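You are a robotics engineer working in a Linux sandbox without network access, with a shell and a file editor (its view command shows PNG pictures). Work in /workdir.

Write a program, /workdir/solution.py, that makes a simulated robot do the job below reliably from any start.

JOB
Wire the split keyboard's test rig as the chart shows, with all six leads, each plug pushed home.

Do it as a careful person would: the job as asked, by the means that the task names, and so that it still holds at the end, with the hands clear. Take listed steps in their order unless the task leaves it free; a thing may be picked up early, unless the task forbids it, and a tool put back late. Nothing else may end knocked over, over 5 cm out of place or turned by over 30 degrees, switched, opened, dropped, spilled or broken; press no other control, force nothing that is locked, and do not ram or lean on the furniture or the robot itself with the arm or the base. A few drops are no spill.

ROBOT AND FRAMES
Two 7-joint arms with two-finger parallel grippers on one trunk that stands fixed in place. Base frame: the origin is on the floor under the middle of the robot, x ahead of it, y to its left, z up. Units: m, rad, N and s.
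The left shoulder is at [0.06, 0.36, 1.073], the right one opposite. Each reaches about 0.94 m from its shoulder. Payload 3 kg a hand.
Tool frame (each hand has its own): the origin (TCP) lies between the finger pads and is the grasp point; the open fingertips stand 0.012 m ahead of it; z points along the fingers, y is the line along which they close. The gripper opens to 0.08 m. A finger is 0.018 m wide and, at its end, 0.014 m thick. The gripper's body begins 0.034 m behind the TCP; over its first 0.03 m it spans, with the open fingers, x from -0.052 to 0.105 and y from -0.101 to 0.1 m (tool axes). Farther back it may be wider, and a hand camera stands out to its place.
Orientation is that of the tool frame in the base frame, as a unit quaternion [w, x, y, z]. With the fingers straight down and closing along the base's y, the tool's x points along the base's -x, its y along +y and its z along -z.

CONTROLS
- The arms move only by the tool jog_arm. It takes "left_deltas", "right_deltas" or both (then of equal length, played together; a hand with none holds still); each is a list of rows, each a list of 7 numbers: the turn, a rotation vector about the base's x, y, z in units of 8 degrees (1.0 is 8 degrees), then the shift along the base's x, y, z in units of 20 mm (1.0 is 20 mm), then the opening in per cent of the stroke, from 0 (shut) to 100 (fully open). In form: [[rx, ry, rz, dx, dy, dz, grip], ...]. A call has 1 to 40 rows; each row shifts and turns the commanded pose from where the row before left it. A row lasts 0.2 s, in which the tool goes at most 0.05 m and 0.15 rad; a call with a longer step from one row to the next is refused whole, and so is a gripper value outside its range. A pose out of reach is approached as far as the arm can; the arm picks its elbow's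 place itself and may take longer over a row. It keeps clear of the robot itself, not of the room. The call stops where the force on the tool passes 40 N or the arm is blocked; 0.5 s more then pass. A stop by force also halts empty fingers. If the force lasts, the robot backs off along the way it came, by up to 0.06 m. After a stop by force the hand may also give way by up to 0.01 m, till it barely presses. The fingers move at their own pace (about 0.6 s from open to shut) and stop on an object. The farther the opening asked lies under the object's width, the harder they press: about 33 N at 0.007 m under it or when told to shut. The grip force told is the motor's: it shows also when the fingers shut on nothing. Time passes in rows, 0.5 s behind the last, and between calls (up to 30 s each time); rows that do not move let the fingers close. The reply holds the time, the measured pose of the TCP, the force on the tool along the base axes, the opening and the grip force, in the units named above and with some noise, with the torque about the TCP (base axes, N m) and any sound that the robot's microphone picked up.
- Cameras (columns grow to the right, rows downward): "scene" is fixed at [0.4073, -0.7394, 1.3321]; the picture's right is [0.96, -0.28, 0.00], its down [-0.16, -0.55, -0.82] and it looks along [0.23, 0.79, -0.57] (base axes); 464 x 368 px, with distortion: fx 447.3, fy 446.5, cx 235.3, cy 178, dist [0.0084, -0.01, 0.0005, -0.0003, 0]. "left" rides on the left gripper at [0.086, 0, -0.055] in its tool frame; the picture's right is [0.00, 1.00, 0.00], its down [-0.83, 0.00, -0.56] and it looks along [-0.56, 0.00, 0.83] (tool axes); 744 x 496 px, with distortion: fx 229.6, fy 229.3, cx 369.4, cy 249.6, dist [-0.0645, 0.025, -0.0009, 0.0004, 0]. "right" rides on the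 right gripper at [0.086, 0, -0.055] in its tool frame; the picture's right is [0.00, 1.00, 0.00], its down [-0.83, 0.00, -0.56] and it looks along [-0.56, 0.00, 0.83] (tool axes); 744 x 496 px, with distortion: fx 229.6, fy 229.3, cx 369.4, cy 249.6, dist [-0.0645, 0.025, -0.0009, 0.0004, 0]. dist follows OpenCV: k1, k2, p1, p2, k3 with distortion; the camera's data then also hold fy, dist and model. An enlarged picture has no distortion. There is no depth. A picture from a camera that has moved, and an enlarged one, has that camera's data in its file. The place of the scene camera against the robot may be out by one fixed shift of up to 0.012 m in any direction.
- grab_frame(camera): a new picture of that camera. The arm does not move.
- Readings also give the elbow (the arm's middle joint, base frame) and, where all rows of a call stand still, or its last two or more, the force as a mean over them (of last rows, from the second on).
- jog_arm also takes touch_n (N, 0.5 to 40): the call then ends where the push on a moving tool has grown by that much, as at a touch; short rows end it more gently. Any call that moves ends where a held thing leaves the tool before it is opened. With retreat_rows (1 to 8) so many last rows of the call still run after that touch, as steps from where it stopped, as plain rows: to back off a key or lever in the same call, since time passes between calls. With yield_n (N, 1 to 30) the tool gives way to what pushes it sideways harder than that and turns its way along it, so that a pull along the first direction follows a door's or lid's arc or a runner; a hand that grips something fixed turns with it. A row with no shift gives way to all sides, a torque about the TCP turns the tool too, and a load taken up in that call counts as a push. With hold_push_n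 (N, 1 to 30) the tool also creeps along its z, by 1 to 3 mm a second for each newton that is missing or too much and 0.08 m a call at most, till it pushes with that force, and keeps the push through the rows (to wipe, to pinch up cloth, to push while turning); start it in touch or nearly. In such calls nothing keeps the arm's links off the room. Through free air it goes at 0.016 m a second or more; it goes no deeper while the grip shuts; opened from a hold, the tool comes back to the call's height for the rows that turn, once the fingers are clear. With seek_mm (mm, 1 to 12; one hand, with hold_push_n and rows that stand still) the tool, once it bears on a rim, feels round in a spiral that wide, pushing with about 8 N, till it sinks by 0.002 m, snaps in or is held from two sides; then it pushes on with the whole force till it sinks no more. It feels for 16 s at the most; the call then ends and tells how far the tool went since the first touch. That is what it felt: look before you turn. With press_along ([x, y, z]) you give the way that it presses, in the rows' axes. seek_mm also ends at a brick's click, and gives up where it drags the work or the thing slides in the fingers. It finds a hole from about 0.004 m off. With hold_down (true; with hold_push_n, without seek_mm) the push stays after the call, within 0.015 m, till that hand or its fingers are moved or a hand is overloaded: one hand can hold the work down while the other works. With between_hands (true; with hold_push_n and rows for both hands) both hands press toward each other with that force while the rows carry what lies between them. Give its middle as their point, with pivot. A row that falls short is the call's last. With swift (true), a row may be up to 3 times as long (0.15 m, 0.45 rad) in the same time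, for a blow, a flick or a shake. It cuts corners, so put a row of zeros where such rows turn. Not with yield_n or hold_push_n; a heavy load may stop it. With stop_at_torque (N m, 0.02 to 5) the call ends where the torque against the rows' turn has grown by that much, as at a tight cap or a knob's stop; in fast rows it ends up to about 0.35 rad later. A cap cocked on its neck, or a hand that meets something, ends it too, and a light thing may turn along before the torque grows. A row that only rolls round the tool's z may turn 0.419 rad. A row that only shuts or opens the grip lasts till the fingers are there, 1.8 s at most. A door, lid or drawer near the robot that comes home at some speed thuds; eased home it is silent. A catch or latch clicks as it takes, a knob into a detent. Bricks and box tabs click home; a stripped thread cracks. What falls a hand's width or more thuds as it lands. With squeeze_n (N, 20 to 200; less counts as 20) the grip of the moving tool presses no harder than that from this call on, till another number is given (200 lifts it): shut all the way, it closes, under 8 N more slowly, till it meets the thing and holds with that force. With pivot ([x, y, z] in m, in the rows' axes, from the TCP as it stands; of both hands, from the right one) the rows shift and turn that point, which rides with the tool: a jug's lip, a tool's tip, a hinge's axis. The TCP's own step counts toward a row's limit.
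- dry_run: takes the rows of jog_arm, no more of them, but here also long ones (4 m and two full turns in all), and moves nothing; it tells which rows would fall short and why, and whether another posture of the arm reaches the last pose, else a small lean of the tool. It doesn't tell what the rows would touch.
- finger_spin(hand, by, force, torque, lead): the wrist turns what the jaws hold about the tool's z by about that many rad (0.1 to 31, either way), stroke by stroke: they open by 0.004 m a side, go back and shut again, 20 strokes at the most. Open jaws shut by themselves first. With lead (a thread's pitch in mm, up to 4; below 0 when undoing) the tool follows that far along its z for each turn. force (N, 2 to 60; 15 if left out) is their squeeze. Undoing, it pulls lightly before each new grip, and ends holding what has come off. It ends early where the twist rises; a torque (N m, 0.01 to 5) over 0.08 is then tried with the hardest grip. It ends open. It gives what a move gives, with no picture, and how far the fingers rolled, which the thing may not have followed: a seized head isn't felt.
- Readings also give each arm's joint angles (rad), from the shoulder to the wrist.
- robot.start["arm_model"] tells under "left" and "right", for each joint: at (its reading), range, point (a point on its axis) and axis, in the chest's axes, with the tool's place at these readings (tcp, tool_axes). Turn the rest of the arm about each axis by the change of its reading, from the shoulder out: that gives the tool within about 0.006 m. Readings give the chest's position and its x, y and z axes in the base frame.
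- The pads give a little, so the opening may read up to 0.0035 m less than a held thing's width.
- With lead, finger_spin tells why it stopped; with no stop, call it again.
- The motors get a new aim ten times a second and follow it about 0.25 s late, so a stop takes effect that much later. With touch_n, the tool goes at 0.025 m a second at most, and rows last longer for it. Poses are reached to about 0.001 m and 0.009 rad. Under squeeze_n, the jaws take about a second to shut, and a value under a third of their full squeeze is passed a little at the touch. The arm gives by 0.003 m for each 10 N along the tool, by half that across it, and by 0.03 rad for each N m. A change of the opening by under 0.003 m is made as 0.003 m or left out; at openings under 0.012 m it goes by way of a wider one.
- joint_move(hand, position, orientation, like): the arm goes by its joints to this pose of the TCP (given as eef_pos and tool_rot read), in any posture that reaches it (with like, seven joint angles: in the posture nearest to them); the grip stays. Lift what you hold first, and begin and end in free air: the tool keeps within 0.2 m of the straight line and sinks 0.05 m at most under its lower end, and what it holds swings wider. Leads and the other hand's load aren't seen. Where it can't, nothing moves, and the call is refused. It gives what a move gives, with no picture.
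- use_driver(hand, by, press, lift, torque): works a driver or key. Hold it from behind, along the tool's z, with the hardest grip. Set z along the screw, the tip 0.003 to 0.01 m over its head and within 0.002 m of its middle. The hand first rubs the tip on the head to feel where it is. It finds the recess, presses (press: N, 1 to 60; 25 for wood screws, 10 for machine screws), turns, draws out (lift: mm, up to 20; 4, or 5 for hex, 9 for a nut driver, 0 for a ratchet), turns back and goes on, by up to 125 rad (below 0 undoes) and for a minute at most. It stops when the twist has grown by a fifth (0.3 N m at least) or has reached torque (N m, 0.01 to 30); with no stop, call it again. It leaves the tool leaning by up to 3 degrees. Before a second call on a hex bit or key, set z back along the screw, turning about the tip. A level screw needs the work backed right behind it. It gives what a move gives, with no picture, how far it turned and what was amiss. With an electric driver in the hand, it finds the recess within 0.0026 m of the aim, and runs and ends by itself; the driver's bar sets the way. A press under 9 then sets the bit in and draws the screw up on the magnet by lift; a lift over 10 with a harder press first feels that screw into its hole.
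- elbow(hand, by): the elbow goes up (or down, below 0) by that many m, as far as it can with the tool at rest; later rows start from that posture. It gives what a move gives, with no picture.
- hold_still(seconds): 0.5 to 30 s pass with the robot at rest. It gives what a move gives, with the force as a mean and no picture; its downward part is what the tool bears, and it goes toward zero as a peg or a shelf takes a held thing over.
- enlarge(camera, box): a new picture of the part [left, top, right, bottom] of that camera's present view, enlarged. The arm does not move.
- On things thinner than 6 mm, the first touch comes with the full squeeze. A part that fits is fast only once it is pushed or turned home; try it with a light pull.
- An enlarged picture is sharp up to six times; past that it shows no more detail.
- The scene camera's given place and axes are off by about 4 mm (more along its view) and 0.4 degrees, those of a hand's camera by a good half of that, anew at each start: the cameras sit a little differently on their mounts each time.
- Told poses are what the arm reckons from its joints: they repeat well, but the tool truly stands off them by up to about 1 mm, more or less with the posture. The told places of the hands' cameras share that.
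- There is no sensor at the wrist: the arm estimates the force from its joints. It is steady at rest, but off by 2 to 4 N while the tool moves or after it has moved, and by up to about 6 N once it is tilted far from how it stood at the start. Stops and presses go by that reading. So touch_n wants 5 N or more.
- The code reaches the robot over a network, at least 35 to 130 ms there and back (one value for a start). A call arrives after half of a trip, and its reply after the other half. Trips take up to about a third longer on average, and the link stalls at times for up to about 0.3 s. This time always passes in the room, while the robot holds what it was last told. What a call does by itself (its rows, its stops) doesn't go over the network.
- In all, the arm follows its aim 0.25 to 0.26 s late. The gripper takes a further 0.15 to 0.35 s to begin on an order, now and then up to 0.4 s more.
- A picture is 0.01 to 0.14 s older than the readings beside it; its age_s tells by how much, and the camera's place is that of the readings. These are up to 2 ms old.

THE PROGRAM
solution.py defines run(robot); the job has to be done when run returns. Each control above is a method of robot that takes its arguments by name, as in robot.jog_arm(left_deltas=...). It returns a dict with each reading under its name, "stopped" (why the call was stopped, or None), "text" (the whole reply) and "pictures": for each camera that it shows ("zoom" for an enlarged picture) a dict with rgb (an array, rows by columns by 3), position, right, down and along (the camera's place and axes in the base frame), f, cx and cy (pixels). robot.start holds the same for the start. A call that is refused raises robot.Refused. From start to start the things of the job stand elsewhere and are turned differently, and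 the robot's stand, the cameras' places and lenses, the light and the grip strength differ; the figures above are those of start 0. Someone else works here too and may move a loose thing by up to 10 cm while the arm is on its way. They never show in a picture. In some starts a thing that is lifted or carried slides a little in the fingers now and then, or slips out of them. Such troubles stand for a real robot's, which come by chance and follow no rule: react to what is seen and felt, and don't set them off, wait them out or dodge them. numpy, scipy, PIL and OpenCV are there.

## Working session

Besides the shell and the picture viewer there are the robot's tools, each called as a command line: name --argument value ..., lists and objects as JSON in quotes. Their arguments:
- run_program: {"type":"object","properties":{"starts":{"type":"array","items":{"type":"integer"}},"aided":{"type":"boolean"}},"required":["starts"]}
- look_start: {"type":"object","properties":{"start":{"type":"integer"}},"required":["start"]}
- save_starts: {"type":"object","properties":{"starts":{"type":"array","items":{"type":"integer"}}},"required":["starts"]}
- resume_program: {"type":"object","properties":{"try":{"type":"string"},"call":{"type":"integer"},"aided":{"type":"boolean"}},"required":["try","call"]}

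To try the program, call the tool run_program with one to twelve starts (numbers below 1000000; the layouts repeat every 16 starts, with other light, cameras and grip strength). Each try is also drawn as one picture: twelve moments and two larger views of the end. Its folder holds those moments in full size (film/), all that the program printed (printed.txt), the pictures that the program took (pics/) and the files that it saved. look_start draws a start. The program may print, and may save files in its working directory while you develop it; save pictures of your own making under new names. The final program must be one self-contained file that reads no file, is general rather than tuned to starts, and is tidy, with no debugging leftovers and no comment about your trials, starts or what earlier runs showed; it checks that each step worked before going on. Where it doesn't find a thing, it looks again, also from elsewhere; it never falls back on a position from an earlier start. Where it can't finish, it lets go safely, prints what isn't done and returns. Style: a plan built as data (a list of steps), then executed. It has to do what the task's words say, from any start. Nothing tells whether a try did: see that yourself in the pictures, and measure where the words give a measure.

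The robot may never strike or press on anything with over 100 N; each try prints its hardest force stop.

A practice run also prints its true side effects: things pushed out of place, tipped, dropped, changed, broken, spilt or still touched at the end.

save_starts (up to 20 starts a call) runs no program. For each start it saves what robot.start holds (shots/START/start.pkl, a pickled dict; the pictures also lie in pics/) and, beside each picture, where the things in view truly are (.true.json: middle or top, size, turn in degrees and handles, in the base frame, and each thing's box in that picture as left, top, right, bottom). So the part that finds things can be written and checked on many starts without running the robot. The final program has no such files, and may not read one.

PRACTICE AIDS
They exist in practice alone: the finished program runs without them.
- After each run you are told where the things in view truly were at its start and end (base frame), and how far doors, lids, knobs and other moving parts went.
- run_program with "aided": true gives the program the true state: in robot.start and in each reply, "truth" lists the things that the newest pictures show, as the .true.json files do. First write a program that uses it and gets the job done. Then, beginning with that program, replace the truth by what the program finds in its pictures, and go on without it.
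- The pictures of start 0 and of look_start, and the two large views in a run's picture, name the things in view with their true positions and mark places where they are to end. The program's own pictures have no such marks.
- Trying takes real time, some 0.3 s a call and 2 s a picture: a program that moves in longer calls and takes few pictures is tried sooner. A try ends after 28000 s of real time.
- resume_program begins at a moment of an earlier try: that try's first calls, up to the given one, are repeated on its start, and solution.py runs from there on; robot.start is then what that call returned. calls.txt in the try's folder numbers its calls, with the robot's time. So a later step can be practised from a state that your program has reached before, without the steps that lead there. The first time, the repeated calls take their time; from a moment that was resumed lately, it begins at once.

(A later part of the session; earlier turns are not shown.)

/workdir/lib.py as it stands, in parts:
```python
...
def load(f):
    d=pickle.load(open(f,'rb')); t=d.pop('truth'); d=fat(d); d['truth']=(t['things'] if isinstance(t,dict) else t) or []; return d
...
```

```bash
cd /workdir && cat src/e_survey.py src/f_pick.py
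```

```text
# ---------------------------------------------------------------- finding the rig

PARKED = np.array([0.37, 0.50, 0.97])


def park(hand):
    place = PARKED * [1, SIDE[hand.name], 1]
    if np.linalg.norm(hand.place - place) > 0.02:
        hand.go(place, attitude(-45 * SIDE[hand.name], 45), UPRIGHT, STROKE)


def take_turn(station, name):
    """That hand, with the other one out of its way."""
    for hand in station.hands.values():
        if hand.name != name:
            park(hand)
    return station.hands[name]


def look_at_rig(station, centre, looks):
    """Pictures from both hands; a look is (ahead, outward, height, tilt, roll) from the centre."""
    views = []
    for name in HANDS:
        hand, side = take_turn(station, name), SIDE[name]
        for ahead, outward, height, tilt, roll in looks:
            hand.go(centre + [ahead, side * outward, height], attitude(0, tilt, side * roll),
                    WRIST_OVER if roll == 180 else UPRIGHT, STROKE)
            view = hand.picture()
            if hand.mat is None:
                view.mat = hand.mat = mat_colour(view, centre + [-0.2, -0.15, 0], centre + [-0.08, 0.15, 0], station.bench)
            views.append(view)
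    return views


def survey(station):
    """Finds the twelve sockets and calibrates the hand cameras on them."""
    centre, views, found = np.array([0.74, 0.0, station.top]), [], None
    low, high = centre - [0.16, 0.45, 0], centre + [0.2, 0.45, 0]
    for ahead, outward, roll in ((-0.07, 0.05, 0), (-0.04, 0.10, 25), (-0.10, 0.0, -25)):
        views += look_at_rig(station, centre, [(ahead, outward, 0.19, 10, roll), (ahead, outward + 0.1, 0.17, 20, roll)])
        found = identify(views, low, high, station.top)
        if found:
            break
    if not found:
        raise Setback("the rig's sockets were not found")
    station.sockets = found[0]
    for outward in (0.08, 0.11, 0.05):
        views = look_at_rig(station, station.middle, [(-0.07, outward, 0.12, 10, -50), (-0.07, outward, 0.12, 10, 60),
                                                      (-0.07, 0.02, 0.08, 70, 180)]) + views
        found = identify(views, station.middle - [0.05, 0.28, 0], station.middle + [0.08, 0.28, 0], station.top)
        if found:
            mounts, sockets, error = adjust(found[1], found[0], station.top)
            if error < 0.4:
                station.sockets, station.top = sockets, sockets["tester USB"][2]
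                for name, hand in station.hands.items():
                    hand.mount = mounts[name]
                return
    raise Setback("the rig's sockets could not be measured")
# ---------------------------------------------------------------- taking a plug

GRIP_BACK = 0.0175   # the grip, behind the body's front
GRIP_DEPTH = 0.0085  # the plug's axis, ahead of the TCP
CORD_HEIGHT = 0.004
ARM_ROOM = 0.47      # nearer to its shoulder than this, an arm cannot lay a lead


@dataclass
class Lead:
    colour: str
    ends: tuple                 # its two sockets
    laid: np.ndarray = None     # where a plug of it was last laid down

    def anchor(self, station):
        """The mouth of the socket that already holds this lead, if there is one."""
        return next((station.sockets[end] for end in self.ends if end in station.filled), None)

    def onward(self, station, socket):
        """Along y, the way from this socket to the lead's other one."""
        return np.sign(sum(station.sockets[end][1] - station.sockets[socket][1] for end in self.ends))


def grip_angles(socket, anchored):
    """Between fingers and plug, best first. Over the back row the hand has to slope; over a rising cord it must not."""
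    if socket not in FRONT_ROW:
        return 62, 65, 68
    return (75, 79, 70) if anchored else (72, 76, 68)


def nominal_hold(colour, angle):
    along = turn(Y, -angle) @ Z
    place = GRIP_DEPTH * Z + along * (GRIP_BACK - SHAPES[colour].body / 2)
    return Plug(colour, place, np.c_[along, Y, np.cross(along, Y)])


def plugging_attitude(hand, held, socket):
    """The hand's attitude that sets the held plug upright in the socket, with its joint angles and their strain."""
    station = hand.station
    first, last = station.row(socket)[[0, -1]]
    swings = np.array([0, 6, -6, 12, -12, 18, -18] if held.is_round else [0, 2, -2, 4, -4])
    along = unit(held.along * [1, 0, 1])
    across = Y if held.is_round else unit(held.axes[:, 1] - along * (along @ held.axes[:, 1]))
    in_hand = np.array([along, across, np.cross(along, across)])
    for lean in (0, 2, 4, 6):    # a slight lean lifts the hand off the box's edge
        tools = turn(Y, lean) @ plug_axes(heading(first - last) + 90 + swings, 90) @ in_hand
        places = station.sockets[socket] + [0.002, 0, -held.shape.pin] - tools @ held.tip
        joints, strain = hand.postures(places, tools, WRIST_OVER, 2 * held.shape.wide + 0.008)
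        strain += abs(swings) / 30 + lean / 10
        if np.isfinite(strain).any():
            break
    best = strain.argmin()
    return tools[best], joints[best], strain[best]


def choose_hand(station, lead, socket, spot):
    """The hand that most easily reaches both the socket and the plug's place."""
    hold = nominal_hold(lead.colour, grip_angles(socket, lead.anchor(station) is not None)[0])

    def effort(hand):
        reach = hand.postures(at_height(spot, station.top + 0.06)[None], attitude(0, 15)[None], UPRIGHT, 0.02)[1][0]
        parked = abs(hand.place[1]) > PARKED[1] - 0.02
        return min(plugging_attitude(hand, hold, socket)[2], 10) + reach + 0.15 * parked - SIDE[hand.name] * spot[1]

    return take_turn(station, min(station.hands.values(), key=effort).name)


def cord_cover(view, points, colours=SOCKETS):
    return np.max([view.sample(view.colour(name), points) for name in colours], axis=0)


def cover_beside(view, plug, bench, behind):
    """How much other leads cover the bench beside a finger-wide piece of the plug: (distances, shares)."""
    along, across = unit(plug.along * [1, 1, 0]), unit(np.cross(Z, plug.along))
    ahead, aside = np.meshgrid(np.linspace(-0.01, 0.01, 21) - behind, np.arange(0.0025, 0.028, 0.001))
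    cover = 0
    for sign in (-1, 1):
        edge = at_height(plug.place, bench + CORD_HEIGHT / 2) + sign * plug.shape.wide * across
        points = edge + ahead[..., None] * along + sign * aside[..., None] * across
        in_sight = abs(unit(np.cross(points - view.place, plug.along)) @ (plug.place - view.place)) > plug.shape.wide + 0.003
        cover += (cord_cover(view, points) * in_sight).mean(1)
    return aside[:, 0], cover


def elbow_room(view, plug, bench):
    """How far to both sides of the plug's body the bench is bare of cords."""
    aside, cover = cover_beside(view, plug, bench, 0.005)
    return aside[np.argmax(np.r_[cover[:-1] > 0.15, True])]


def look_down(hand, y, azimuth):
    """A picture of the bench in front of the rig."""
    x, _, top = hand.station.middle
    tilt, ahead = (-10, -0.16) if azimuth == 0 else (0, -0.15)
    hand.go(np.array([x + ahead, y, top + 0.13]), attitude(azimuth, tilt), UPRIGHT, STROKE)
    return hand.picture()


def loose_plugs(view, station, colour):
    x, y, _ = station.middle
    low, high = max(view.place[1] - 0.25, y - 0.33), min(view.place[1] + 0.25, y + 0.33)
    plugs = spot_plugs(view, colour, (x - 0.31, low), (x - 0.01, high), station.bench + SHAPES[colour].thin)
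    return [plug for plug in plugs if plug.quality > 0.72
            and sum(np.linalg.norm(plug.place - mirage) < 0.015 for mirage in station.mirages) < 2]


def find_plug(station, lead, socket):
    """Looks for the plug that is to go into the socket. Returns a rough pose, and the view of the bench."""
    anchor, (x, y, _) = lead.anchor(station), station.middle
    between = np.mean([station.sockets[end][1] for end in lead.ends])
    spot = np.array([x - 0.12, between, station.bench]) if lead.laid is None else lead.laid
    hand = choose_hand(station, lead, socket, spot)
    facing = 0 if anchor is None else 180
    for shift, azimuth in ((0, facing), (0, 180 - facing), (0.12, 0), (-0.12, 0), (0.24, 0), (-0.24, 0)):
        if abs(spot[1] + shift - y) > 0.3:
            continue
        view = look_down(hand, spot[1] + shift, azimuth)
        plugs = loose_plugs(view, station, lead.colour)
        if anchor is not None:
            plugs = [plug for plug in plugs if np.linalg.norm(plug.place - anchor) < 0.33]
        if plugs:
            break
    else:
        raise Setback(f"no loose {lead.colour} plug was found")
    plugs = [plug for plug in plugs if plug.quality > max(p.quality for p in plugs) - 0.2]
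    if anchor is not None:
        return min(plugs, key=lambda p: np.linalg.norm(p.place - spot) - 0.06 * p.along @ unit(p.place - anchor)), view
    if lead.laid is None and len(SOCKETS[lead.colour]) > 2:    # of two like leads, the one on this side
        spot = max(plugs, key=lambda plug: (between - y) * plug.place[1]).place
    nearest = min(plugs, key=lambda plug: np.linalg.norm(plug.place - spot))
    pair = [plug for plug in plugs if np.linalg.norm(plug.place - nearest.place) < 0.08]
    return max(pair, key=lambda p: min(elbow_room(view, p, station.bench), 0.021)
               + 0.02 * lead.onward(station, socket) * p.place[1]), view


def examine(hand, guess):
    """Measures a lying plug from two sides. Returns it, or None, and the view from most nearly above."""
    station, axes, views = hand.station, attitude(heading(guess.along), 8), []
    over = guess.place + 0.06 * guess.along + 0.09 * Z
    over[0] = min(over[0], station.middle[0] - 0.06)
    inward = axes[:, 1] * np.sign(axes[:, 1] @ (station.middle - 0.2 * X - over))
    for aside in (0.07, -0.005):
        hand.go(over + aside * inward, axes, UPRIGHT, STROKE)
        views.insert(0, hand.picture(guess.place, 0.045))
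    seen = spot_plugs(views[0], guess.colour, guess.place - 0.035, guess.place + 0.035, guess.place[2])
    if seen:
        plug = measure_lying(views, min(seen, key=lambda p: np.linalg.norm(p.place - guess.place) - 0.03 * p.quality))
        if plug.quality > 0.45:
            return plug, views[0]
    station.mirages.append(guess.place)
    return None, views[0]


def lowest_fingertip(place, axes, gap):
    return (place + np.concatenate(finger_corners(gap)) @ axes.T)[:, 2].min()


def grasp_pose(station, plug, angle):
    """The hand's pose for gripping a lying plug, with the camera on the cord's side."""
    across = unit(np.cross(Z, plug.along))
    fingers = np.cos(np.radians(angle)) * plug.along + np.sin(np.radians(angle)) * np.cross(across, plug.along)
    axes = np.c_[np.cross(across, fingers), across, fingers]
    place = plug.place + plug.along * (plug.shape.body / 2 - GRIP_BACK) - GRIP_DEPTH * fingers
    return place + Z * max(station.bench - 0.0005 - lowest_fingertip(place, axes, 0.02), 0), axes


def come_down(hand, place, axes, opening, slack):
    """Lowers the open fingers gently; what they land on, they roll aside by spreading. Says whether they got down."""
    for _ in range(2):
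        hand.glide((place + 0.018 * Z, axes), pace=0.015)
        if hand.opening != opening:
            hand.jog(opening=opening)
        hand.jog((place + 0.004 * Z, axes), (place, axes), pace=(0.003, 0.001), touch_n=7)
        if hand.place[2] < place[2] + slack:
            return True
        hand.jog((hand.place - 0.0015 * Z, axes))
        hand.jog(opening=opening + 0.04)
    return False


def close_on(hand, plug, place, axes, opening, gaps, slack=0.003):
    """Shuts the fingers around the plug. Says whether they now hold it, by the gap they leave."""
    hand.go(place + 0.06 * Z, axes, UPRIGHT, opening)
    if come_down(hand, place, axes, opening, slack):
        hand.jog(opening=0)
        if gaps[0] < hand.gap < gaps[1]:
            hand.held = plug.moved(-hand.axes.T @ hand.place, hand.axes.T).centred()
            return True
        hand.jog(opening=opening)
    hand.glide((place + 0.06 * Z, axes), pace=0.015)
    return False


def grip_for_plugging(hand, lead, socket, plug, room):
    """Says whether the plug could be gripped at an angle that suits the socket."""
    width = 2 * plug.shape.wide
    opening = width + 2 * np.clip(room - 0.016, 0.004, 0.009)
    for angle in grip_angles(socket, lead.anchor(hand.station) is not None):
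        place, axes = grasp_pose(hand.station, plug, angle)
        if hand.reaches(place, axes, UPRIGHT, opening) and \
                np.isfinite(plugging_attitude(hand, nominal_hold(lead.colour, angle), socket)[2]):
            return close_on(hand, plug, place, axes, opening, (width - 0.0028, width + 0.0006))
    return False


def grip_for_shifting(hand, plug, view):
    """Pinches the plug somewhere along its length, with the fingertips above the cords around it."""
    bench, opening = hand.station.bench, 2 * plug.shape.wide + 0.008

    def crowding(behind):
        aside, cover = cover_beside(view, plug, bench, behind)
        return cover[aside < 0.019].mean() + 4 * abs(behind)

    for behind in sorted((0, 0.012, -0.012, 0.023), key=crowding):
        place = plug.place - behind * plug.along + (GRIP_DEPTH - 0.001) * Z
        place[2] = max(place[2], bench + CORD_HEIGHT + 0.0115)
        slack = max(plug.place[2] + plug.shape.thin * (behind < 0.02) + 0.01 - place[2], 0.003)
        for azimuth in heading(plug.along) + np.array([0, 180]):
            if hand.reaches(place, attitude(azimuth, 0), UPRIGHT, opening):
                if close_on(hand, plug, place, attitude(azimuth, 0), opening, (0.005, opening - 0.003), slack):
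                    return True
                break
    return False


def free_spot(view, hand, colour, wished, room, leeway, lying=None):
    """Where near the wished place a plug can lie with that much room from the other leads."""
    station = hand.station
    grid = level_grid(wished - [0.12, 0.25, 0], wished + [0.12, 0.25, 0], station.bench + CORD_HEIGHT / 2, 0.0015)
    cover = cord_cover(view, grid, [name for name in SOCKETS if name != colour])
    if lying is not None:
        beside = abs((grid - lying.place) @ unit(np.cross(Z, lying.along))) > 0.02
        cover = np.maximum(cover, beside * cord_cover(view, grid, [colour]))
    free = 0.0015 * cv2.distanceTransform((cv2.blur(cover, (3, 3)) < 0.4).astype(np.uint8), cv2.DIST_L2, 3)
    offset, detour = grid - station.middle, abs(grid - wished)
    barred = (abs(offset[..., 0] + 0.155) > 0.085) | (abs(offset[..., 1]) > 0.25) | (detour > [0.07, leeway, 1]).any(-1)
    cramped = np.maximum(ARM_ROOM - np.linalg.norm((grid - hand.shoulder)[..., :2], axis=-1), 0)
    crowded = 0.25 * np.maximum(1 - free / room, 0) + 0.6 * np.maximum(1 - free / 0.028, 0)
    cost = crowded + np.linalg.norm(detour * [1.8, 1, 0], axis=-1) + barred + 20 * cramped
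    return grid.reshape(-1, 3)[cost.argmin()]


def lay_down(hand, lead, view=None, lying=None, roll=0):
    """Lays the held plug on a free part of the bench, so that it can be gripped for plugging in."""
    station, anchor, held = hand.station, lead.anchor(hand.station), hand.held
    x, y, top = station.middle
    azimuth = 0 if anchor is None and (hand.axes @ held.along)[0] > 0.3 else 180
    wished = np.array([x - (0.19 if azimuth else 0.09), np.clip(hand.place[1], y - 0.2, y + 0.2), station.bench])
    if anchor is not None:    # a flat plug lies flat where its cord runs straight out from the socket
        wished[1] = anchor[1] + np.clip(hand.place[1] - anchor[1], -0.1, 0.1) * held.is_round
    tilt = np.clip(np.degrees(np.arcsin(held.along[2])), 0, 25) * (lying is None)

    def hold_over(point):
        tool = attitude((azimuth if anchor is None else heading(point - anchor)) + 180 * (held.along[0] > 0), tilt)
        over = at_height(point - tool @ held.place, max(hand.place[2], top + 0.07))
        hand.glide((at_height(hand.place, over[2]), hand.axes), (over, hand.axes), pace=0.02)
        hand.go(over, tool, UPRIGHT)
        return over, tool

    if view is None:
        hold_over(wished)
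        view = hand.picture()
    spot = free_spot(view, hand, lead.colour, wished, 0.036, 0.2 if anchor is None else 0.12, lying)
    above, axes = hold_over(spot)
    axes = axes @ turn(X, roll)
    place = at_height(above, station.bench + 0.018 + 0.0008 * abs(roll))
    hand.glide((above, axes), (place + 0.025 * Z, axes), pace=0.02)
    hand.jog((place, axes), pace=0.003, touch_n=7)
    lead.laid = spot
    let_go(hand)


def let_go(hand):
    """Opens the fingers a little and draws them back, clear of the rig."""
    station, width, hand.held = hand.station, hand.gap, None
    hand.jog(opening=min(max(width, 0.011) + 0.01, STROKE))
    back = hand.place - 0.035 * hand.axes[:, 2]
    if hand.axes[2, 2] < -0.65:
        hand.jog((back, hand.axes), (at_height(back, max(back[2], station.top + 0.06)), hand.axes), pace=(0.012, 0.03))
    else:
        away = np.array([min(back[0], station.middle[0] - 0.11), back[1], station.top + 0.07])
        hand.jog((back, hand.axes), (away, hand.axes), (away + 0.07 * Z, hand.axes), pace=(0.012, 0.025, 0.035))


def pick_up(station, lead, socket):
    """Grips the plug for this socket, first shifting it if it lies awkwardly. Returns the hand."""
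    rolls, shifts = [0, 45, -45, 45, -45], 0
    for _ in range(5):
        guess, bench_view = find_plug(station, lead, socket)
        hand = choose_hand(station, lead, socket, guess.place)
        plug, view = examine(hand, guess)
        if plug is None:
            continue
        on_edge = not plug.is_round and abs(plug.axes[2, 2]) < 0.82
        room = elbow_room(view, plug, station.bench)
        if not on_edge and (room > 0.017 or shifts > 1) and grip_for_plugging(hand, lead, socket, plug, room):
            return hand
        if grip_for_shifting(hand, plug, view):
            lay_down(hand, lead, bench_view, plug, rolls.pop(0) if on_edge else 0)
        shifts += 1
    raise Setback("the plug could not be gripped")
```

```bash
cd /workdir && cat src/g_insert.py src/h_plan.py; cat devwrap.py; cat ss.sh lg.sh sl.sh ed.py
```

```text
# ---------------------------------------------------------------- carrying and plugging in

def upright_attitude(hand, socket):
    """The hand's attitude and joint angles for setting the held plug in the socket."""
    tool, joints, strain = plugging_attitude(hand, hand.held, socket)
    if np.isinf(strain):
        raise Setback("the plug sits too crooked for its socket")
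    return tool, joints


def hang_and_lay(hand, lead, socket):
    """Lifts the whole lead free and lays its other plug down again, pointing away from the socket."""
    station, axes, mouth = hand.station, hand.axes, hand.station.sockets[socket]
    aside = (0.13 if hand.held.is_round else -0.02) * lead.onward(station, socket)
    wished = np.array([station.middle[0] - 0.2, mouth[1] + aside, station.bench])
    above = at_height(wished, station.bench + 0.42)
    hand.glide((hand.place + 0.03 * Z, axes), (at_height(0.5 * (hand.place + above), station.bench + 0.2), axes),
               (above, axes), pace=(0.012, 0.022, 0.03))
    lead.laid = landing = free_spot(hand.picture(), hand, lead.colour, wished, 0.055, 0.12)
    tool = upright_attitude(hand, socket)[0]
    away = unit((mouth - landing) * [1, 1, 0])
    above = at_height(landing - 0.045 * X - 0.02 * away, above[2])
    roomy = above - Y * SIDE[hand.name] * max(SIDE[hand.name] * above[1] - 0.17, 0)    # the wrist turns over here
    hand.swing(roomy, attitude(180, 10), UPRIGHT[-1:])
    hand.swing(roomy - 0.02 * Z, tool, WRIST_OVER)
    hand.glide(*[(at_height(above + ahead * away, station.bench + height), tool)
                 for ahead, height in ((0, 0.40), (0, 0.33), (0.05, 0.27), (0.14, 0.15))], pace=0.015)


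def bring_round(hand, socket):
    """Lifts a plug whose lead is already plugged in at its other end, and sets it upright."""
    station = hand.station
    place = np.array([station.middle[0] - 0.12, hand.place[1], station.top + 0.1])
    hand.glide((hand.place + 0.03 * Z, hand.axes), (place, hand.axes), pace=(0.012, 0.022))
    tool, joints = upright_attitude(hand, socket)
    if hand.axes[0, 0] < 0.7:
        hand.swing(place, attitude(180, 10), UPRIGHT[-1:])
    hand.swing(place, tool, [joints])


def sight_held(hand):
    """Measures how the plug sits between the fingers now."""
    view = hand.picture(hand.place + hand.axes @ hand.held.place, 0.025)
    plug = measure_held(view, hand.held, hand.place, hand.axes)
    if plug.quality < 0.3:
        raise Setback("the plug was not made out between the fingers")
    hand.held = plug


def rings_in_sight(view, station, socket, size):
    """The empty sockets of that socket's box that the view shows within the size of it, as name: place."""
    known, seen = station.sockets[socket], {}
    for colour, names in SOCKETS.items():
        for likeness, centre in find_rings(view, colour, known - size, known + size, known[2], size / 130):
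            name = min(names, key=lambda n: np.linalg.norm(station.sockets[n] - centre))
            expected = np.linalg.norm(station.sockets[name] - centre) < 0.002
            if (expected or likeness > 0.82) and box_of(name) == box_of(socket) and name not in station.filled:
                seen.setdefault(name, centre)
    return seen


def follow_box(station, seen):
    """If the sockets were seen elsewhere than they were known to be, their whole box has been moved."""
    old, new = np.array([station.sockets[name] for name in seen]), np.array(list(seen.values()))
    if abs(new - old).max() > 0.002:
        before, after = old - old.mean(0), new - new.mean(0)
        spin = turn(Z, np.degrees(np.arctan2(np.cross(before, after)[:, 2].sum(), (before * after).sum())))
        for name in station.sockets:
            if box_of(name) == box_of(next(iter(seen))):
                station.sockets[name] = new.mean(0) + spin @ (station.sockets[name] - old.mean(0))


def sight_box(hand, socket):
    """Checks that the socket's box is where it was. Says whether any of its sockets could be seen."""
    station = hand.station
    for size in (0.065, 0.14):
        seen = rings_in_sight(hand.picture(station.sockets[socket], size), station, socket, size)
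        if seen:
            follow_box(station, seen)
            return True
    return False


def take_aim(hand, lead, socket):
    """Measures the held plug and the socket from just before it. Returns the pose in which they touch."""
    station, onward = hand.station, lead.onward(hand.station, socket)
    for look, (back, aside) in enumerate(((0.05, 0.018), (0.06, -0.018), (0.08, 0.035))):   # the cord hides what is ahead
        tool = upright_attitude(hand, socket)[0]
        hover = station.sockets[socket] + [-back, onward * aside, 0.025] - tool @ hand.held.tip
        height = np.clip(hand.place[2], hover[2], hover[2] + 0.06)
        hand.glide((at_height(hover, height), tool), (hover, tool), pace=0.02)
        if look == 0:
            sight_held(hand)
        if sight_box(hand, socket):
            break
    tool = upright_attitude(hand, socket)[0]
    return station.sockets[socket] - tool @ hand.held.tip, tool


def feel_for_hole(hand, touch, reach):
    """Lets the pin feel round on the socket's rim, by up to the reach (mm). Says whether it went in."""
    ended = hand.station.call("jog_arm", hold_push_n=10, seek_mm=reach, press_along=[0, 0, -1],
                              **{f"{hand.name}_deltas": [[0] * 7] * 3})
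    return touch[2] - hand.place[2] > (0.001 if ended else 0.005)


def push_home(hand, socket):
    """Pushes a plug whose pin is in the hole, nudging it to and fro so that it cannot wedge. Says whether it snapped in."""
    station, mouth = hand.station, hand.station.sockets[socket]
    down = -Z - 0.2 * unit((hand.place - hand.shoulder) * [1, 1, 0])    # aimed straight down, the arm pushes outward too
    hand.jog((hand.place + 0.015 * down, hand.axes), pace=0.001, touch_n=7)
    start, aim, idle, depth = hand.place, hand.place, hand.force[2], 0.006
    ahead = unit(hand.axes[:, 2] * [1, 1, 0])
    upright = ahead if (start + hand.axes @ hand.held.rear - mouth) @ ahead < -0.002 else -ahead
    lowest = mouth[2] - hand.held.shape.pin - (hand.axes @ hand.held.tip)[2] - 0.006
    tries = [(force, nudge / 1000) for force in (19, 25) for nudge in (1.5, 3.5, 5.5, 1, -2, -4, -6)]
    while tries and "snap" not in station.heard and hand.place[2] > lowest and depth < 0.035:
        force, nudge = tries[0]
        step = start + depth * down + nudge * upright - aim
        aim += step
        if hand.jog((hand.place + step, hand.axes), pace=0.003):
            return "snap" in station.heard
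        missing = force - (hand.force[2] - idle)
        depth += np.clip(missing / 2000, 0, 0.0025)
        if missing < 1.5:
            tries.pop(0)
    hand.jog((2 * hand.place - aim, hand.axes), pace=0.006)    # takes the strain off
    return "snap" in station.heard


def grip_afresh(hand, socket):
    """Lets the plug stand in the socket by itself, and grips it again without strain."""
    angle = np.degrees(np.arccos(-hand.axes[2, 2]))
    hand.held = nominal_hold(hand.held.colour, angle)
    place = hand.station.sockets[socket] + (0.005 - hand.held.shape.pin) * Z - hand.axes @ hand.held.tip
    hand.jog(opening=2 * hand.held.shape.wide + 0.008)
    hand.glide((place, hand.axes), pace=0.003)
    hand.jog(opening=0)


def seat(hand, socket):
    """Pushes the plug home, or else draws it out again. Says whether it is home."""
    for _ in range(3):
        if push_home(hand, socket):
            return True
        if not hand.jog((hand.place + 0.007 * Z, hand.axes), pace=0.001, touch_n=10):
            return False
        grip_afresh(hand, socket)
    let_go(hand)
    raise Setback("the plug is stuck short of home")


def insert(hand, lead, socket):
    """Aims the plug at the socket by sight, feels it into the hole and pushes it home."""
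    hand.station.heard.discard("snap")
    for reach in (3, 3, 5, 5):
        touch, tool = take_aim(hand, lead, socket)
        hand.glide((touch + 0.016 * Z, tool), (touch + 0.004 * Z, tool), pace=(0.01, 0.004))
        in_hole = feel_for_hole(hand, touch, reach)
        if in_hole and seat(hand, socket):
            hand.station.filled.add(socket)
            return
        hand.glide((at_height(hand.place, touch[2] + 0.022), hand.axes), pace=0.006)
        if in_hole:    # the pushing has spoilt the grip
            break
    raise Setback("the plug did not go home")


def plug_in(station, lead, socket):
    hand = pick_up(station, lead, socket)
    if lead.anchor(station) is None:
        hang_and_lay(hand, lead, socket)
    else:
        bring_round(hand, socket)
    insert(hand, lead, socket)
    let_go(hand)
# ---------------------------------------------------------------- the plan

CHART = (("red", "tester POWER L", "left POWER"),       # the back row first, while it can be reached
         ("red", "tester POWER R", "right POWER"),
         ("white", "tester USB", "left USB"),
         ("yellow", "tester SCAN L", "left SCAN"),
         ("yellow", "tester SCAN R", "right SCAN"),
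         ("blue", "left LINK", "right LINK"))

Step = namedtuple("Step", "title action arguments")


def clear_hands(station):
    for hand in station.hands.values():
        park(hand)


def make_plan():
    plan = [Step("find the rig", survey, ())]
    for colour, *ends in CHART:
        lead = Lead(colour, tuple(ends))
        plan += [Step(f"plug the {colour} lead into {end}", plug_in, (lead, end)) for end in ends]
    return plan + [Step("clear the hands", clear_hands, ())]


def recover(station, step):
    """After a setback: lays down what is held and brings the hands up."""
    for hand in station.hands.values():
        try:
            if hand.held:
                lay_down(hand, step.arguments[0])
        except Setback as setback:
            print(f"laying the plug down: {setback}")
        if hand.opening < 0.005 or hand.place[2] < station.top + 0.04:
            let_go(hand)


def carry_out(station, step, attempts=3):
    for _ in range(attempts):
        try:
            step.action(station, *step.arguments)
            return True
        except Setback as setback:
            print(f"{step.title}: {setback}")
            recover(station, step)
    return False


def run(robot):
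    station = Station(robot)
    undone = [step.title for step in make_plan() if not carry_out(station, step)]
    print("Not done: " + "; ".join(undone) if undone else "All six leads are plugged in.")


# ================= dev only
import pickle as _pk, copy as _cp, time as _tm, traceback as _tb, os as _os
np.set_printoptions(precision=4, suppress=True, linewidth=200)
_LOG = open('log.txt', 'w'); _N = [0, 0.0]
def _log(*a): print(*a, file=_LOG, flush=True)
def _slim(o):
    if isinstance(o, View): o = _cp.copy(o); o.maps = {}; return ('View', dict(o.__dict__))
    if isinstance(o, Plug): return ('Plug', dict(o.__dict__))
    if isinstance(o, Hand): return ('Hand', dict(name=o.name, readings={k: v for k, v in o.station.readings.items() if k not in ('pictures',)}, held=_slim(o.held), mount=o.mount, mat=o.mat))
    if isinstance(o, Station): return ('Station', {k: _slim(v) for k, v in o.__dict__.items() if k not in ('robot', 'readings')})
    if isinstance(o, Lead): return dict(o.__dict__)
    if isinstance(o, (list, tuple)): return [_slim(x) for x in o]
    if isinstance(o, dict): return {k: _slim(v) for k, v in o.items()}
    return o
def _show(o):
    if isinstance(o, Plug):
        e = Rotation.from_matrix(o.axes).as_euler('ZYX', degrees=True)
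        return '<%s %s az%.0f p%.1f r%.0f q%.2f>' % (o.colour, o.place, *e, o.quality)
    if isinstance(o, Hand): return o.name + (' held(%s ang %.1f q%.2f)' % (o.held.place * 1000, np.degrees(np.arctan2(-o.held.along[0], o.held.along[2])), o.held.quality) if o.held else '')
    if isinstance(o, (View, Station)): return '.'
    if isinstance(o, Lead): return o.colour
    if isinstance(o, (list, tuple)): return '[' + ' '.join(_show(x) for x in o) + ']'
    if isinstance(o, np.ndarray) and o.ndim > 1: return 'M'
    if isinstance(o, float): return '%.4f' % o
    return str(o)[:200]
_OBS = [False]; _VIEWS = []; _TRUTH = [None]
_os.makedirs('dump', exist_ok=True)
def _watch(name, dump=False):
    if name not in globals(): return
    f = globals()[name]
    def g(*a, **k):
        t = _tm.process_time(); n0 = len(_VIEWS); pre = _slim(a) if dump else None; r = None
        if name.startswith(('plug_in', 'recover', 'inspect', 'press')): _log('==', _N[0], name, _show(a))
        try:
            r = f(*a, **k); return r
        except Setback as e:
            _log('  !!', name, e); raise
        finally:
            _log('  >', _N[0], name, _show(a), '->', _show(r), 'cpu %.1f' % (_tm.process_time() - t))
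            if dump: _pk.dump(dict(args=pre, after=_slim(a), result=_slim(r), views=_slim(_VIEWS[n0:]), truth=_TRUTH[0]), open('dump/%03d_%s.pkl' % (_N[0], name), 'wb'))
    globals()[name] = g
for _n in ('find_plug', 'examine', 'sight_held', 'sight_box', 'survey', 'free_spot', 'inspect'): _watch(_n, True)
for _n in ('close_on', 'hang_and_lay', 'bring_round', 'insert', 'let_go', 'lay_down', 'plug_in', 'loose_plugs', 'elbow_room', 'recover', 'grip_for_shifting', 'grip_for_plugging', 'push_home', 'feel_for_hole', 'grip_afresh', 'take_aim'): _watch(_n)
_pic = Hand.picture
def _pic2(self, *a, **k):
    v = _pic(self, *a, **k)
    for o in _VIEWS[:-6]: o.maps = {}
    _VIEWS.append(v); return v
Hand.picture = _pic2
class _Rob:
    def __init__(s, r): s._r = r; s.start = r.start; s.Refused = r.Refused
    def __getattr__(s, n):
        def f(**k):
            _N[0] += 1
            try: o = getattr(s._r, n)(**k)
            except s.Refused as e: _log(_N[0], n, 'REFUSED', e); raise
            if o.get('truth'): _TRUTH[0] = o['truth']
            if 'left_eef_pos' in o:
                h = k.get('hand') or ('left' if 'left_deltas' in k else 'right'); _N[1] = o['time_s']
                ex = [l for l in o['text'].split('\n') if 'heard' in l or 'first touch' in l]
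                z = Rotation.from_quat(np.roll(o[h + '_tool_rot'], -1)).as_matrix()[:, 2]
                if n != 'hold_still': _log(_N[0], 't%.0f' % o['time_s'], n[:5], h[0], len(k.get(h + '_deltas', ())), o[h + '_eef_pos'], 'z', z.round(2), 'gap', o[h + '_finger_gap'], 'F', o[h + '_wrist_force'], 'q', np.round(o[h + '_joint angles'], 2), 'STOP %s' % o['stopped'] if o['stopped'] else '', 'T%d' % k['touch_n'] if 'touch_n' in k else '', *ex)
                if _OBS[0] and _N[0] > 30 and n != 'hold_still' and o[h + '_finger_gap'] < 0.06:
                    other = 'left' if h == 'right' else 'right'
                    if abs(o[other + '_eef_pos'][1]) > 0.47:
                        pic = s._r.enlarge(camera=other, box=[190, 70, 560, 320])['pictures']['zoom']
                        _os.makedirs('obs', exist_ok=True); cv2.imwrite('obs/%03d.jpg' % _N[0], pic['rgb'][:, :, ::-1])
                if k.get('touch_n', 0) == 10:
                    c = s.start['pictures']['scene']; p = (np.array(o[h + '_eef_pos']) - c['position']) @ np.array([c[a] for a in ('right', 'down', 'along')]).T
                    u, v = int(c['cx'] + c['f'] * p[0] / p[2]), int(c['cy'] + c['f'] * p[1] / p[2])
                    pic = s._r.enlarge(camera='scene', box=[u - 35, v - 28, u + 35, v + 28])['pictures']['zoom']
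                    _os.makedirs('obs', exist_ok=True); cv2.imwrite('obs/%03d.jpg' % _N[0], pic['rgb'][:, :, ::-1])
            else: _log(_N[0], n, k.get('box', ''))
            return o
        return f
_run = run
def run(robot):
    try: _run(_Rob(robot))
    except Exception: _log(_tb.format_exc()); raise
#!/bin/bash
# ss.sh RUN : one line a step
python - "$@" <<'P'
import sys,re,glob
for R in sorted(sum((glob.glob('/workdir/runs/'+a) for a in sys.argv[1:]),[])):
    print('#',R.split('/')[-1]); out=[]; seek=None
    for l in open(R+'/log.txt'):
        if l.startswith('=='):
            m=re.match(r'== (\d+) (\w+) \[\. ?(.*)\]',l)
            out.append('\n%s %s:'%(m[1],m[3].replace('tester','t').replace('left','l').replace('right','r')[:22]) if m[2]=='plug_in' else ' '+m[2].upper()+m[1])
        elif '!! plug_in' in l: out.append(' !!'+l.split('plug_in')[1].strip()[:60])
        elif 'REFUSED' in l: out.append(' ref')
        elif 'limit at' in l: out.append(' F40@'+l.split()[0])
        elif 'blocked' in l: out.append(' BLK@'+l.split()[0])
        elif 'grip_for_shifting' in l: out.append(' sh' if '-> True' in l else ' sh-')
        elif 'grip_for_plugging' in l and '-> False' in l: out.append(' g-')
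        elif ' examine ' in l and '-> [None' in l: out.append(' ex-')
        elif ' feel_for_hole ' in l: seek=int(l.split()[1]); out.append('' if '-> True' in l else ' miss')
        elif ' push_home ' in l: out.append(' p%d%s'%(int(l.split()[1])-seek-2,'' if '-> True' in l else '-FAIL'))
        elif ' grip_afresh ' in l: out.append(' afresh')
        elif 'Traceback' in l: out.append(' CRASH')
        if 'heard' in l and ('pop' in l or 'thud' in l): out.append(' %s@%s'%('POP' if 'pop' in l else 'thud',l.split()[0]))
    steps=''.join(out).strip().split('\n')
    print(' | '.join(s if len(s.split(':')[1].split())>1 else s.split(':')[1].strip() for s in steps))
P
#!/bin/bash
# short log
grep -v "^[0-9]* \(grab\|enlarge\)\|recover\|elbow_room\|loose_plugs\|> [0-9]* \(plug_in\|let_go\|bring_round\|insert\|hang_and\)" /workdir/runs/$1/log.txt | sed -e 's/ q \[[^]]*\]//' -e 's/ cpu [0-9.]*//' -e 's/  */ /g' -e 's/STOP stopped in row . (.* hand)/STOP/' -e 's/; the commanded pose now lies on the row.s line, as far along as the tool got//' -e 's/; the commanded pose is now the measured one//' -e 's/the force on the tool changed by as much as was asked/touch/' -e 's/it sank and bears again, or is held from two sides/sank/' -e 's/the [a-z]* tool went since the first touch/went/' | awk -v a=$2 -v b=$3 '{n=($1=="=="||$1==">")?$2:$1; if(n+0>0)m=n+0; if(m>=a&&m<=b)print}' | cut -c1-${4:-200}
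#!/bin/bash
/workdir/lg.sh $1 $2 $3 260 | grep "==\|!!\|STOP\|went\|heard\|examine\|sight_held\|REFUS\|grip_for_shifting\|push_home\|free_spot${4:+\|$4}" | sed -e 's/examine \[.*\] ->/examine/' -e 's/ F \[[^]]*\]//' -e 's/free_spot.*->/spot/' -e 's/sight_held \[[a-z]* held//' -e 's/grip_for_shifting.*->/shift/' -e 's/push_home.*->/push/' -e 's/topple.*/topple/' -e 's/jog_a //' -e 's/ \.\]$//' -e 's/\] -> None//' -e 's/ z \[[^]]*\]//' -e 's/plug_in \[\. //' | awk '!/!! plug_in/' | cut -c1-130
def sub(f,a,b):
    f='/workdir/src/'+f; s=open(f).read(); assert s.count(a)==1,(f,a,s.count(a)); open(f,'w').write(s.replace(a,b))
def cut(f,a,b,new):
    f='/workdir/src/'+f; s=open(f).read(); i=s.index(a); j=len(s) if b is None else s.index(b,i); open(f,'w').write(s[:i]+new+s[j:])
```

```bash
cd /workdir && ./ss.sh '016_*'; ls runs | tail -20; ls shots; ls shots/7 shots/7/pics; ls runs/016_*55* 
```

```text
# 016_start50
p4 | p2 | 99 red t POWER R: sh sh g- sh- p7 | p4 | p3 | 286 white l USB: g- sh g- sh g- sh g- sh g- sh !!the plug could not be gripped RECOVER411 | 411 white l USB: g- sh g- sh g- sh g- sh g- sh !!the plug could not be gripped RECOVER536 | 536 white l USB: g- sh g- sh g- sh g- sh g- sh !!the plug could not be gripped RECOVER661 | p10 | p3 | 732 yellow t SCAN R: !!the plug sits too crooked for its socket RECOVER757 | p3 | p3 | 828 blue l LINK: sh thud@862 p4 | p3
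# 016_start53
p5 | p3 | p10 | p3 | p7 | 205 white l USB: sh sh p5 | 274 yellow t SCAN L: p21-FAIL !!the plug did not go home RECOVER326 | p19 | p4 | p8 | p3 | p16 | p3
# 016_start54
p3 | 72 red l POWER: sh p4 | p3 | p2 | p5 | p3 | 246 yellow t SCAN L: sh- sh- p3 | p8 | p3 | p9 | p9 | p5
# 016_start55
p3 | p4 | 95 red t POWER R: ref p4 | p2 | p2 | p4 | 221 yellow t SCAN L: sh- sh- g- sh- g- sh- g- sh- !!the plug could not be gripped RECOVER274 | 274 yellow t SCAN L: sh- sh- g- sh- g- sh- g- sh- !!the plug could not be gripped RECOVER319 | 319 yellow t SCAN L: sh- sh- g- sh- g- sh- g- sh- !!the plug could not be gripped RECOVER364 | 364 yellow l SCAN: sh- sh- g- sh- g- sh- g- sh- !!the plug could not be gripped RECOVER409 | 409 yellow l SCAN: sh- sh- g- sh- g- sh- g- sh- !!the plug could not be gripped RECOVER454 | 454 yellow l SCAN: sh- g- sh- g- sh- g- sh- g- sh- !!the plug could not be gripped RECOVER499 | p7 | p3 | p3 | p7
# 016_start56
p3 | p3 | p3 | p3 | p3 | p3 | 219 yellow t SCAN L: POP@231 p3 | p8 | 295 yellow t SCAN R: g- sh p9 | p8 | p9 | p7
# 016_start57
p3 | 71 red l POWER: sh p3 | p3 | p5 | 182 white t USB: p26-FAIL !!the plug did not go home RECOVER238 | 248 white t USB: sh sh sh sh sh thud@342 !!the plug could not be gripped RECOVER345 | 345 white t USB: g- sh g- sh g- sh sh g- sh !!the plug could not be gripped RECOVER461 | 461 white l USB: sh ex- ex- !!the left arm has no clear way RECOVER514 | 514 white l USB: !!the left arm has no clear way RECOVER529 | 529 white l USB: !!the left arm has no clear way RECOVER544 | 544 yellow t SCAN L: ref p3 | p3 | p3 | p8 | p5 | p5
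# 016_start58
p3 | p4 | p4 | p3 | p3 | 200 white l USB: sh sh p2 | p6 | p8 | p9 | p3 | p3 | p4
# 016_start63
38 red t POWER L: sh p3 | p3 | 117 red t POWER R: ref p3 | 151 red r POWER: sh ref p2 | p2 | p3 | 260 yellow t SCAN L: F40@277 p8 | 301 yellow l SCAN: p21-FAIL afresh p28 | p7 | 392 yellow r SCAN: ref p8 | p3 | p2
012_start43
012_start44
012_start47
013_start33
013_start43
013_start44
013_start50
014_start43
014_start44
014_start50
014_start52
015_start50
016_start50
016_start53
016_start54
016_start55
016_start56
016_start57
016_start58
016_start63
0
1
10
11
12
13
14
15
2
3
4
5
6
7
8
9
shots/7:
pics
start.pkl

shots/7/pics:
000_left.json
000_left.png
000_left.true.json
000_right.json
000_right.png
000_right.true.json
000_scene.json
000_scene.png
000_scene.true.json
calls.txt
dump
film
film.png
log.txt
pics
printed.txt
solution.py
```

View /workdir/start0/pics/000_scene.png

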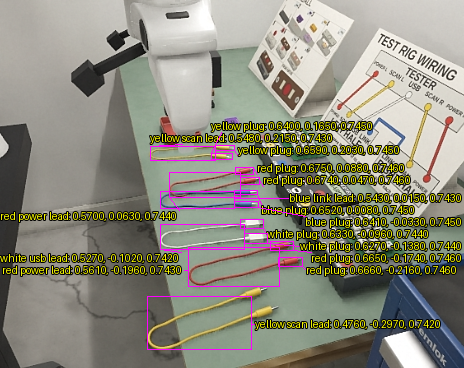

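```bash
cd /workdir && python - <<'P'
import json,glob,numpy as np
d=json.load(open('shots/7/pics/000_scene.true.json'))
print(type(d), (list(d.keys()) if isinstance(d,dict) else len(d)))
t=d if isinstance(d,list) else d.get('things',d)
for x in t: print({k:v for k,v in x.items() if k!='box'})
P
```

```text
<class 'dict'> ['time_s', 'things']
{'name': 'yellow scan lead', 'centre': [0.643, 0.176, 0.743], 'corners': [[0.729, 0.169, 0.745], [0.723, 0.21, 0.745], [0.572, 0.179, 0.742], [0.576, 0.15, 0.742]], 'top_z': 0.746}
{'name': 'yellow plug', 'centre': [0.745, 0.214, 0.745], 'size': [0.011, 0.011, 0.05], 'yaw': -81.0, 'tilt': 90, 'foot_top_z': [0.74, 0.751]}
{'name': 'yellow plug', 'centre': [0.752, 0.172, 0.745], 'size': [0.011, 0.011, 0.05], 'yaw': -81.0, 'tilt': 90, 'foot_top_z': [0.74, 0.751]}
{'name': 'red power lead', 'centre': [0.546, 0.005, 0.743], 'corners': [[0.633, 0.009, 0.746], [0.622, 0.042, 0.746], [0.475, -0.001, 0.742], [0.482, -0.029, 0.744]], 'top_z': 0.746}
{'name': 'red plug', 'centre': [0.642, 0.048, 0.746], 'size': [0.012, 0.012, 0.046], 'yaw': -72.0, 'tilt': 90, 'foot_top_z': [0.739, 0.753]}
{'name': 'red plug', 'centre': [0.653, 0.011, 0.746], 'size': [0.012, 0.012, 0.046], 'yaw': -84.0, 'tilt': 90, 'foot_top_z': [0.739, 0.753]}
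{'name': 'blue link lead', 'centre': [0.569, -0.054, 0.743], 'corners': [[0.652, -0.076, 0.745], [0.654, -0.036, 0.745], [0.499, -0.036, 0.742], [0.5, -0.069, 0.742]], 'top_z': 0.746}
{'name': 'blue plug', 'centre': [0.677, -0.035, 0.745], 'size': [0.011, 0.011, 0.05], 'yaw': -88.0, 'tilt': 90, 'foot_top_z': [0.74, 0.751]}
{'name': 'blue plug', 'centre': [0.675, -0.077, 0.745], 'size': [0.011, 0.011, 0.05], 'yaw': -92.0, 'tilt': 90, 'foot_top_z': [0.74, 0.751]}
{'name': 'white usb lead', 'centre': [0.537, -0.126, 0.742], 'corners': [[0.623, -0.116, 0.744], [0.47, -0.102, 0.742], [0.466, -0.131, 0.742], [0.618, -0.157, 0.744]], 'top_z': 0.745}
{'name': 'white plug', 'centre': [0.644, -0.118, 0.744], 'size': [0.016, 0.009, 0.045], 'yaw': -98.0, 'tilt': 90, 'foot_top_z': [0.74, 0.749]}
{'name': 'white plug', 'centre': [0.638, -0.16, 0.744], 'size': [0.016, 0.009, 0.045], 'yaw': -98.0, 'tilt': 90, 'foot_top_z': [0.74, 0.749]}
{'name': 'red power lead', 'centre': [0.52, -0.21, 0.743], 'corners': [[0.604, -0.194, 0.746], [0.451, -0.193, 0.742], [0.45, -0.226, 0.742], [0.602, -0.235, 0.746]], 'top_z': 0.746}
{'name': 'red plug', 'centre': [0.625, -0.195, 0.746], 'size': [0.012, 0.012, 0.046], 'yaw': -93.0, 'tilt': 90, 'foot_top_z': [0.74, 0.752]}
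{'name': 'red plug', 'centre': [0.623, -0.237, 0.746], 'size': [0.012, 0.012, 0.046], 'yaw': -93.0, 'tilt': 90, 'foot_top_z': [0.74, 0.752]}
{'name': 'yellow scan lead', 'centre': [0.474, -0.318, 0.742], 'corners': [[0.56, -0.309, 0.745], [0.406, -0.293, 0.74], [0.402, -0.322, 0.74], [0.554, -0.35, 0.745]], 'top_z': 0.746}
```

View /workdir/runs/016_start55/film.png

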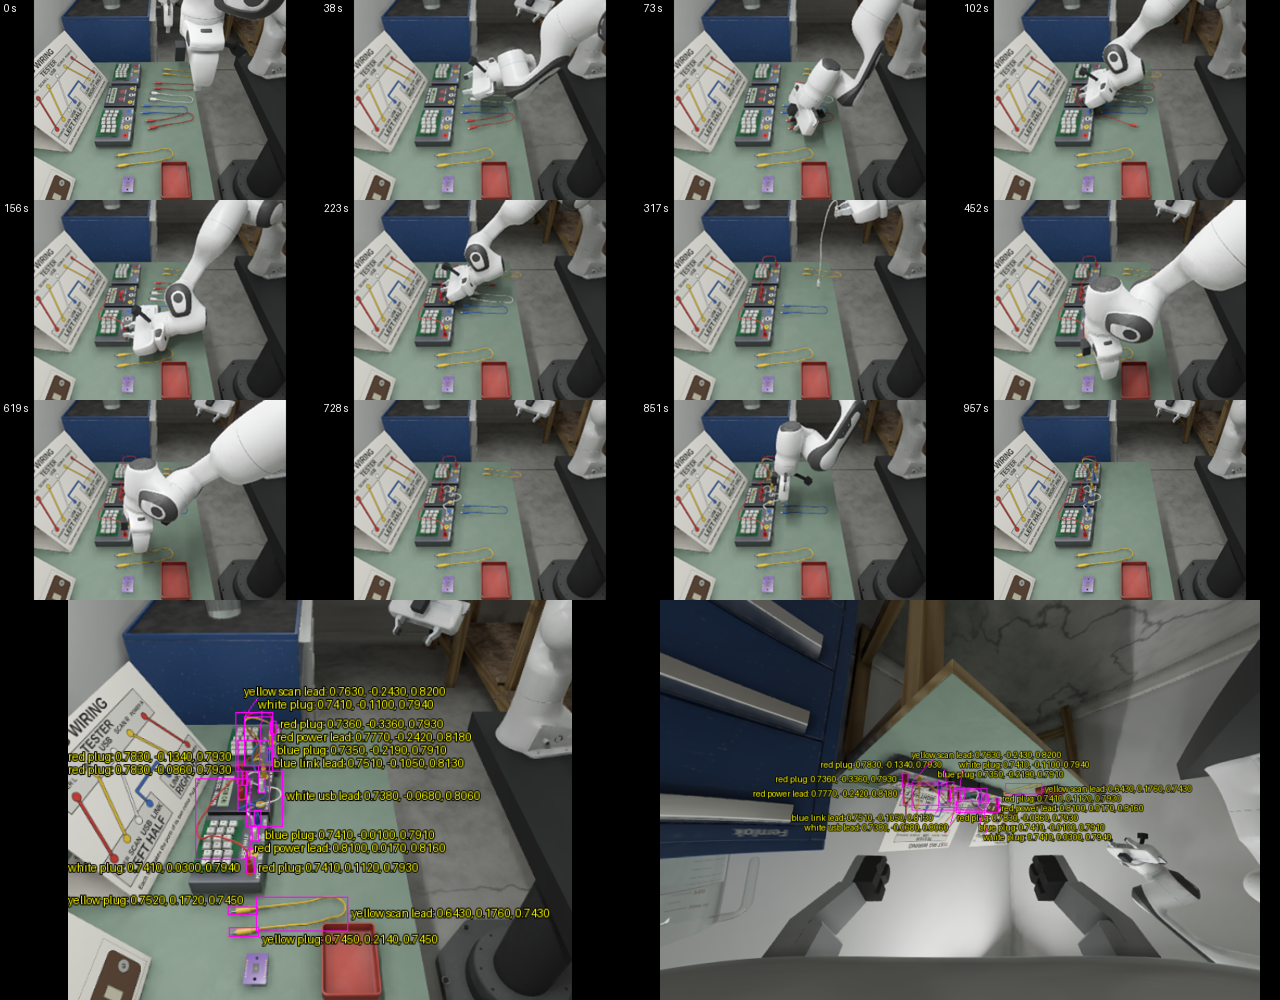

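```bash
cd /workdir && python - <<'P'
import json,glob,numpy as np,pickle
names=set()
for s in range(16):
    T={}
    for c in ('scene','left','right'):
        for x in json.load(open(f'shots/{s}/pics/000_{c}.true.json'))['things']:
            T[(x['name'],tuple(x['centre']))]=x; names.add(x['name'])
print(names)
import re
mid={}
for R in sorted(glob.glob('runs/*')):
    g=glob.glob(R+'/dump/*_survey.pkl')
    if g:
        try:
            d=pickle.load(open(g[0],'rb')); st=d['after'][0][1]
            if st['sockets']: mid[int(R.split('start')[1])%16]=(st['sockets']['tester USB'],st['sockets']['left USB'])
        except Exception as e: pass
for s in range(16):
    T={}
    for c in ('scene','left','right'):
        for x in json.load(open(f'shots/{s}/pics/000_{c}.true.json'))['things']:
            T[(x['name'],tuple(x['centre']))]=x
    if s not in mid: print(s,'no mid'); continue
    m=mid[s][0]
    out=[]
    for (n,c),x in sorted(T.items(),key=lambda kv:-kv[0][1][1]):
        if 'lead' in n:
            C=np.array(x['corners'])-m
            out.append('%s y[%d %d] x[%d %d]'%(n[:1],C[:,1].min()*1000,C[:,1].max()*1000,C[:,0].min()*1000,C[:,0].max()*1000))
    print(s,m.round(3)[:2],' | '.join(out))
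P
```

```text
{'white usb lead', 'blue plug', 'yellow plug', 'white plug', 'yellow scan lead', 'blue link lead', 'red plug', 'red power lead'}
0 [ 0.741 -0.061] y y[235 304] x[-263 -103] | r y[101 147] x[-240 -87] | b y[33 107] x[-268 -111] | w y[-74 -16] x[-286 -128] | r y[-155 -113] x[-249 -96] | y y[-258 -207] x[-336 -179]
1 [0.792 0.091] y y[237 296] x[-247 -89] | r y[131 178] x[-240 -87] | b y[43 147] x[-245 -95] | w y[-96 -24] x[-296 -137] | r y[-155 -112] x[-289 -134] | y y[-261 -177] x[-244 -87]
2 [ 0.793 -0.01 ] y y[209 250] x[-284 -129] | r y[97 146] x[-264 -109] | b y[33 74] x[-266 -112] | r y[-92 -45] x[-344 -189] | w y[-114 -31] x[-245 -94] | y y[-229 -187] x[-307 -151]
3 [ 0.79  -0.109] y y[257 309] x[-233 -75] | r y[63 145] x[-301 -147] | b y[30 80] x[-278 -122] | w y[-56 6] x[-248 -90] | r y[-211 -111] x[-254 -101] | y y[-257 -215] x[-266 -112]
4 [0.741 0.04 ] y y[220 313] x[-280 -124] | r y[60 150] x[-302 -146] | b y[-2 57] x[-291 -136] | w y[-55 -12] x[-299 -140] | r y[-191 -111] x[-282 -126] | y y[-238 -196] x[-256 -101]
5 [ 0.791 -0.059] y y[223 315] x[-288 -132] | r y[139 241] x[-268 -115] | b y[-18 51] x[-286 -127] | w y[-64 -23] x[-256 -101] | r y[-181 -121] x[-306 -150] | y y[-290 -240] x[-246 -90]
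6 [ 0.741 -0.059] y y[126 249] x[-246 -104] | r y[117 177] x[-267 -110] | b y[39 81] x[-255 -100] | w y[-48 -6] x[-258 -102] | r y[-170 -122] x[-238 -83] | y y[-319 -203] x[-334 -187]
7 [ 0.741 -0.111] y y[260 320] x[-168 -11] | r y[81 152] x[-265 -107] | b y[34 74] x[-241 -86] | w y[-46 8] x[-274 -117] | r y[-124 -82] x[-290 -136] | y y[-239 -182] x[-338 -180]
8 [ 0.741 -0.06 ] y y[129 238] x[-247 -96] | r y[104 154] x[-265 -104] | b y[21 71] x[-257 -102] | w y[-68 0] x[-266 -107] | r y[-217 -142] x[-259 -102] | y y[-341 -256] x[-245 -87]
9 [0.79 0.09] y y[146 261] x[-239 -92] | r y[117 160] x[-291 -138] | b y[41 88] x[-271 -116] | w y[-50 33] x[-269 -111] | r y[-145 -59] x[-300 -144] | y y[-280 -207] x[-263 -105]
10 [0.792 0.039] y y[261 303] x[-253 -97] | r y[93 166] x[-251 -94] | b y[6 48] x[-284 -130] | w y[-68 -9] x[-266 -108] | r y[-166 -124] x[-263 -110] | y y[-302 -223] x[-248 -90]
11 [ 0.691 -0.061] y y[262 317] x[-249 -85] | r y[97 145] x[-296 -141] | b y[30 76] x[-285 -130] | w y[-60 -14] x[-241 -84] | r y[-219 -142] x[-271 -114] | y y[-319 -251] x[-250 -92]
12 [ 0.741 -0.109] y y[162 223] x[-339 -181] | r y[122 165] x[-236 -80] | b y[39 81] x[-268 -114] | r y[-90 -48] x[-341 -188] | w y[-134 -48] x[-260 -103] | y y[-233 -168] x[-304 -146]
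13 no mid
14 no mid
15 [ 0.691 -0.061] y y[231 309] x[-311 -153] | r y[-13 42] x[-353 -197] | b y[-54 56] x[-261 -112] | w y[-88 -28] x[-249 -94] | y y[-140 -94] x[-372 -216] | r y[-201 -151] x[-266 -111]
```

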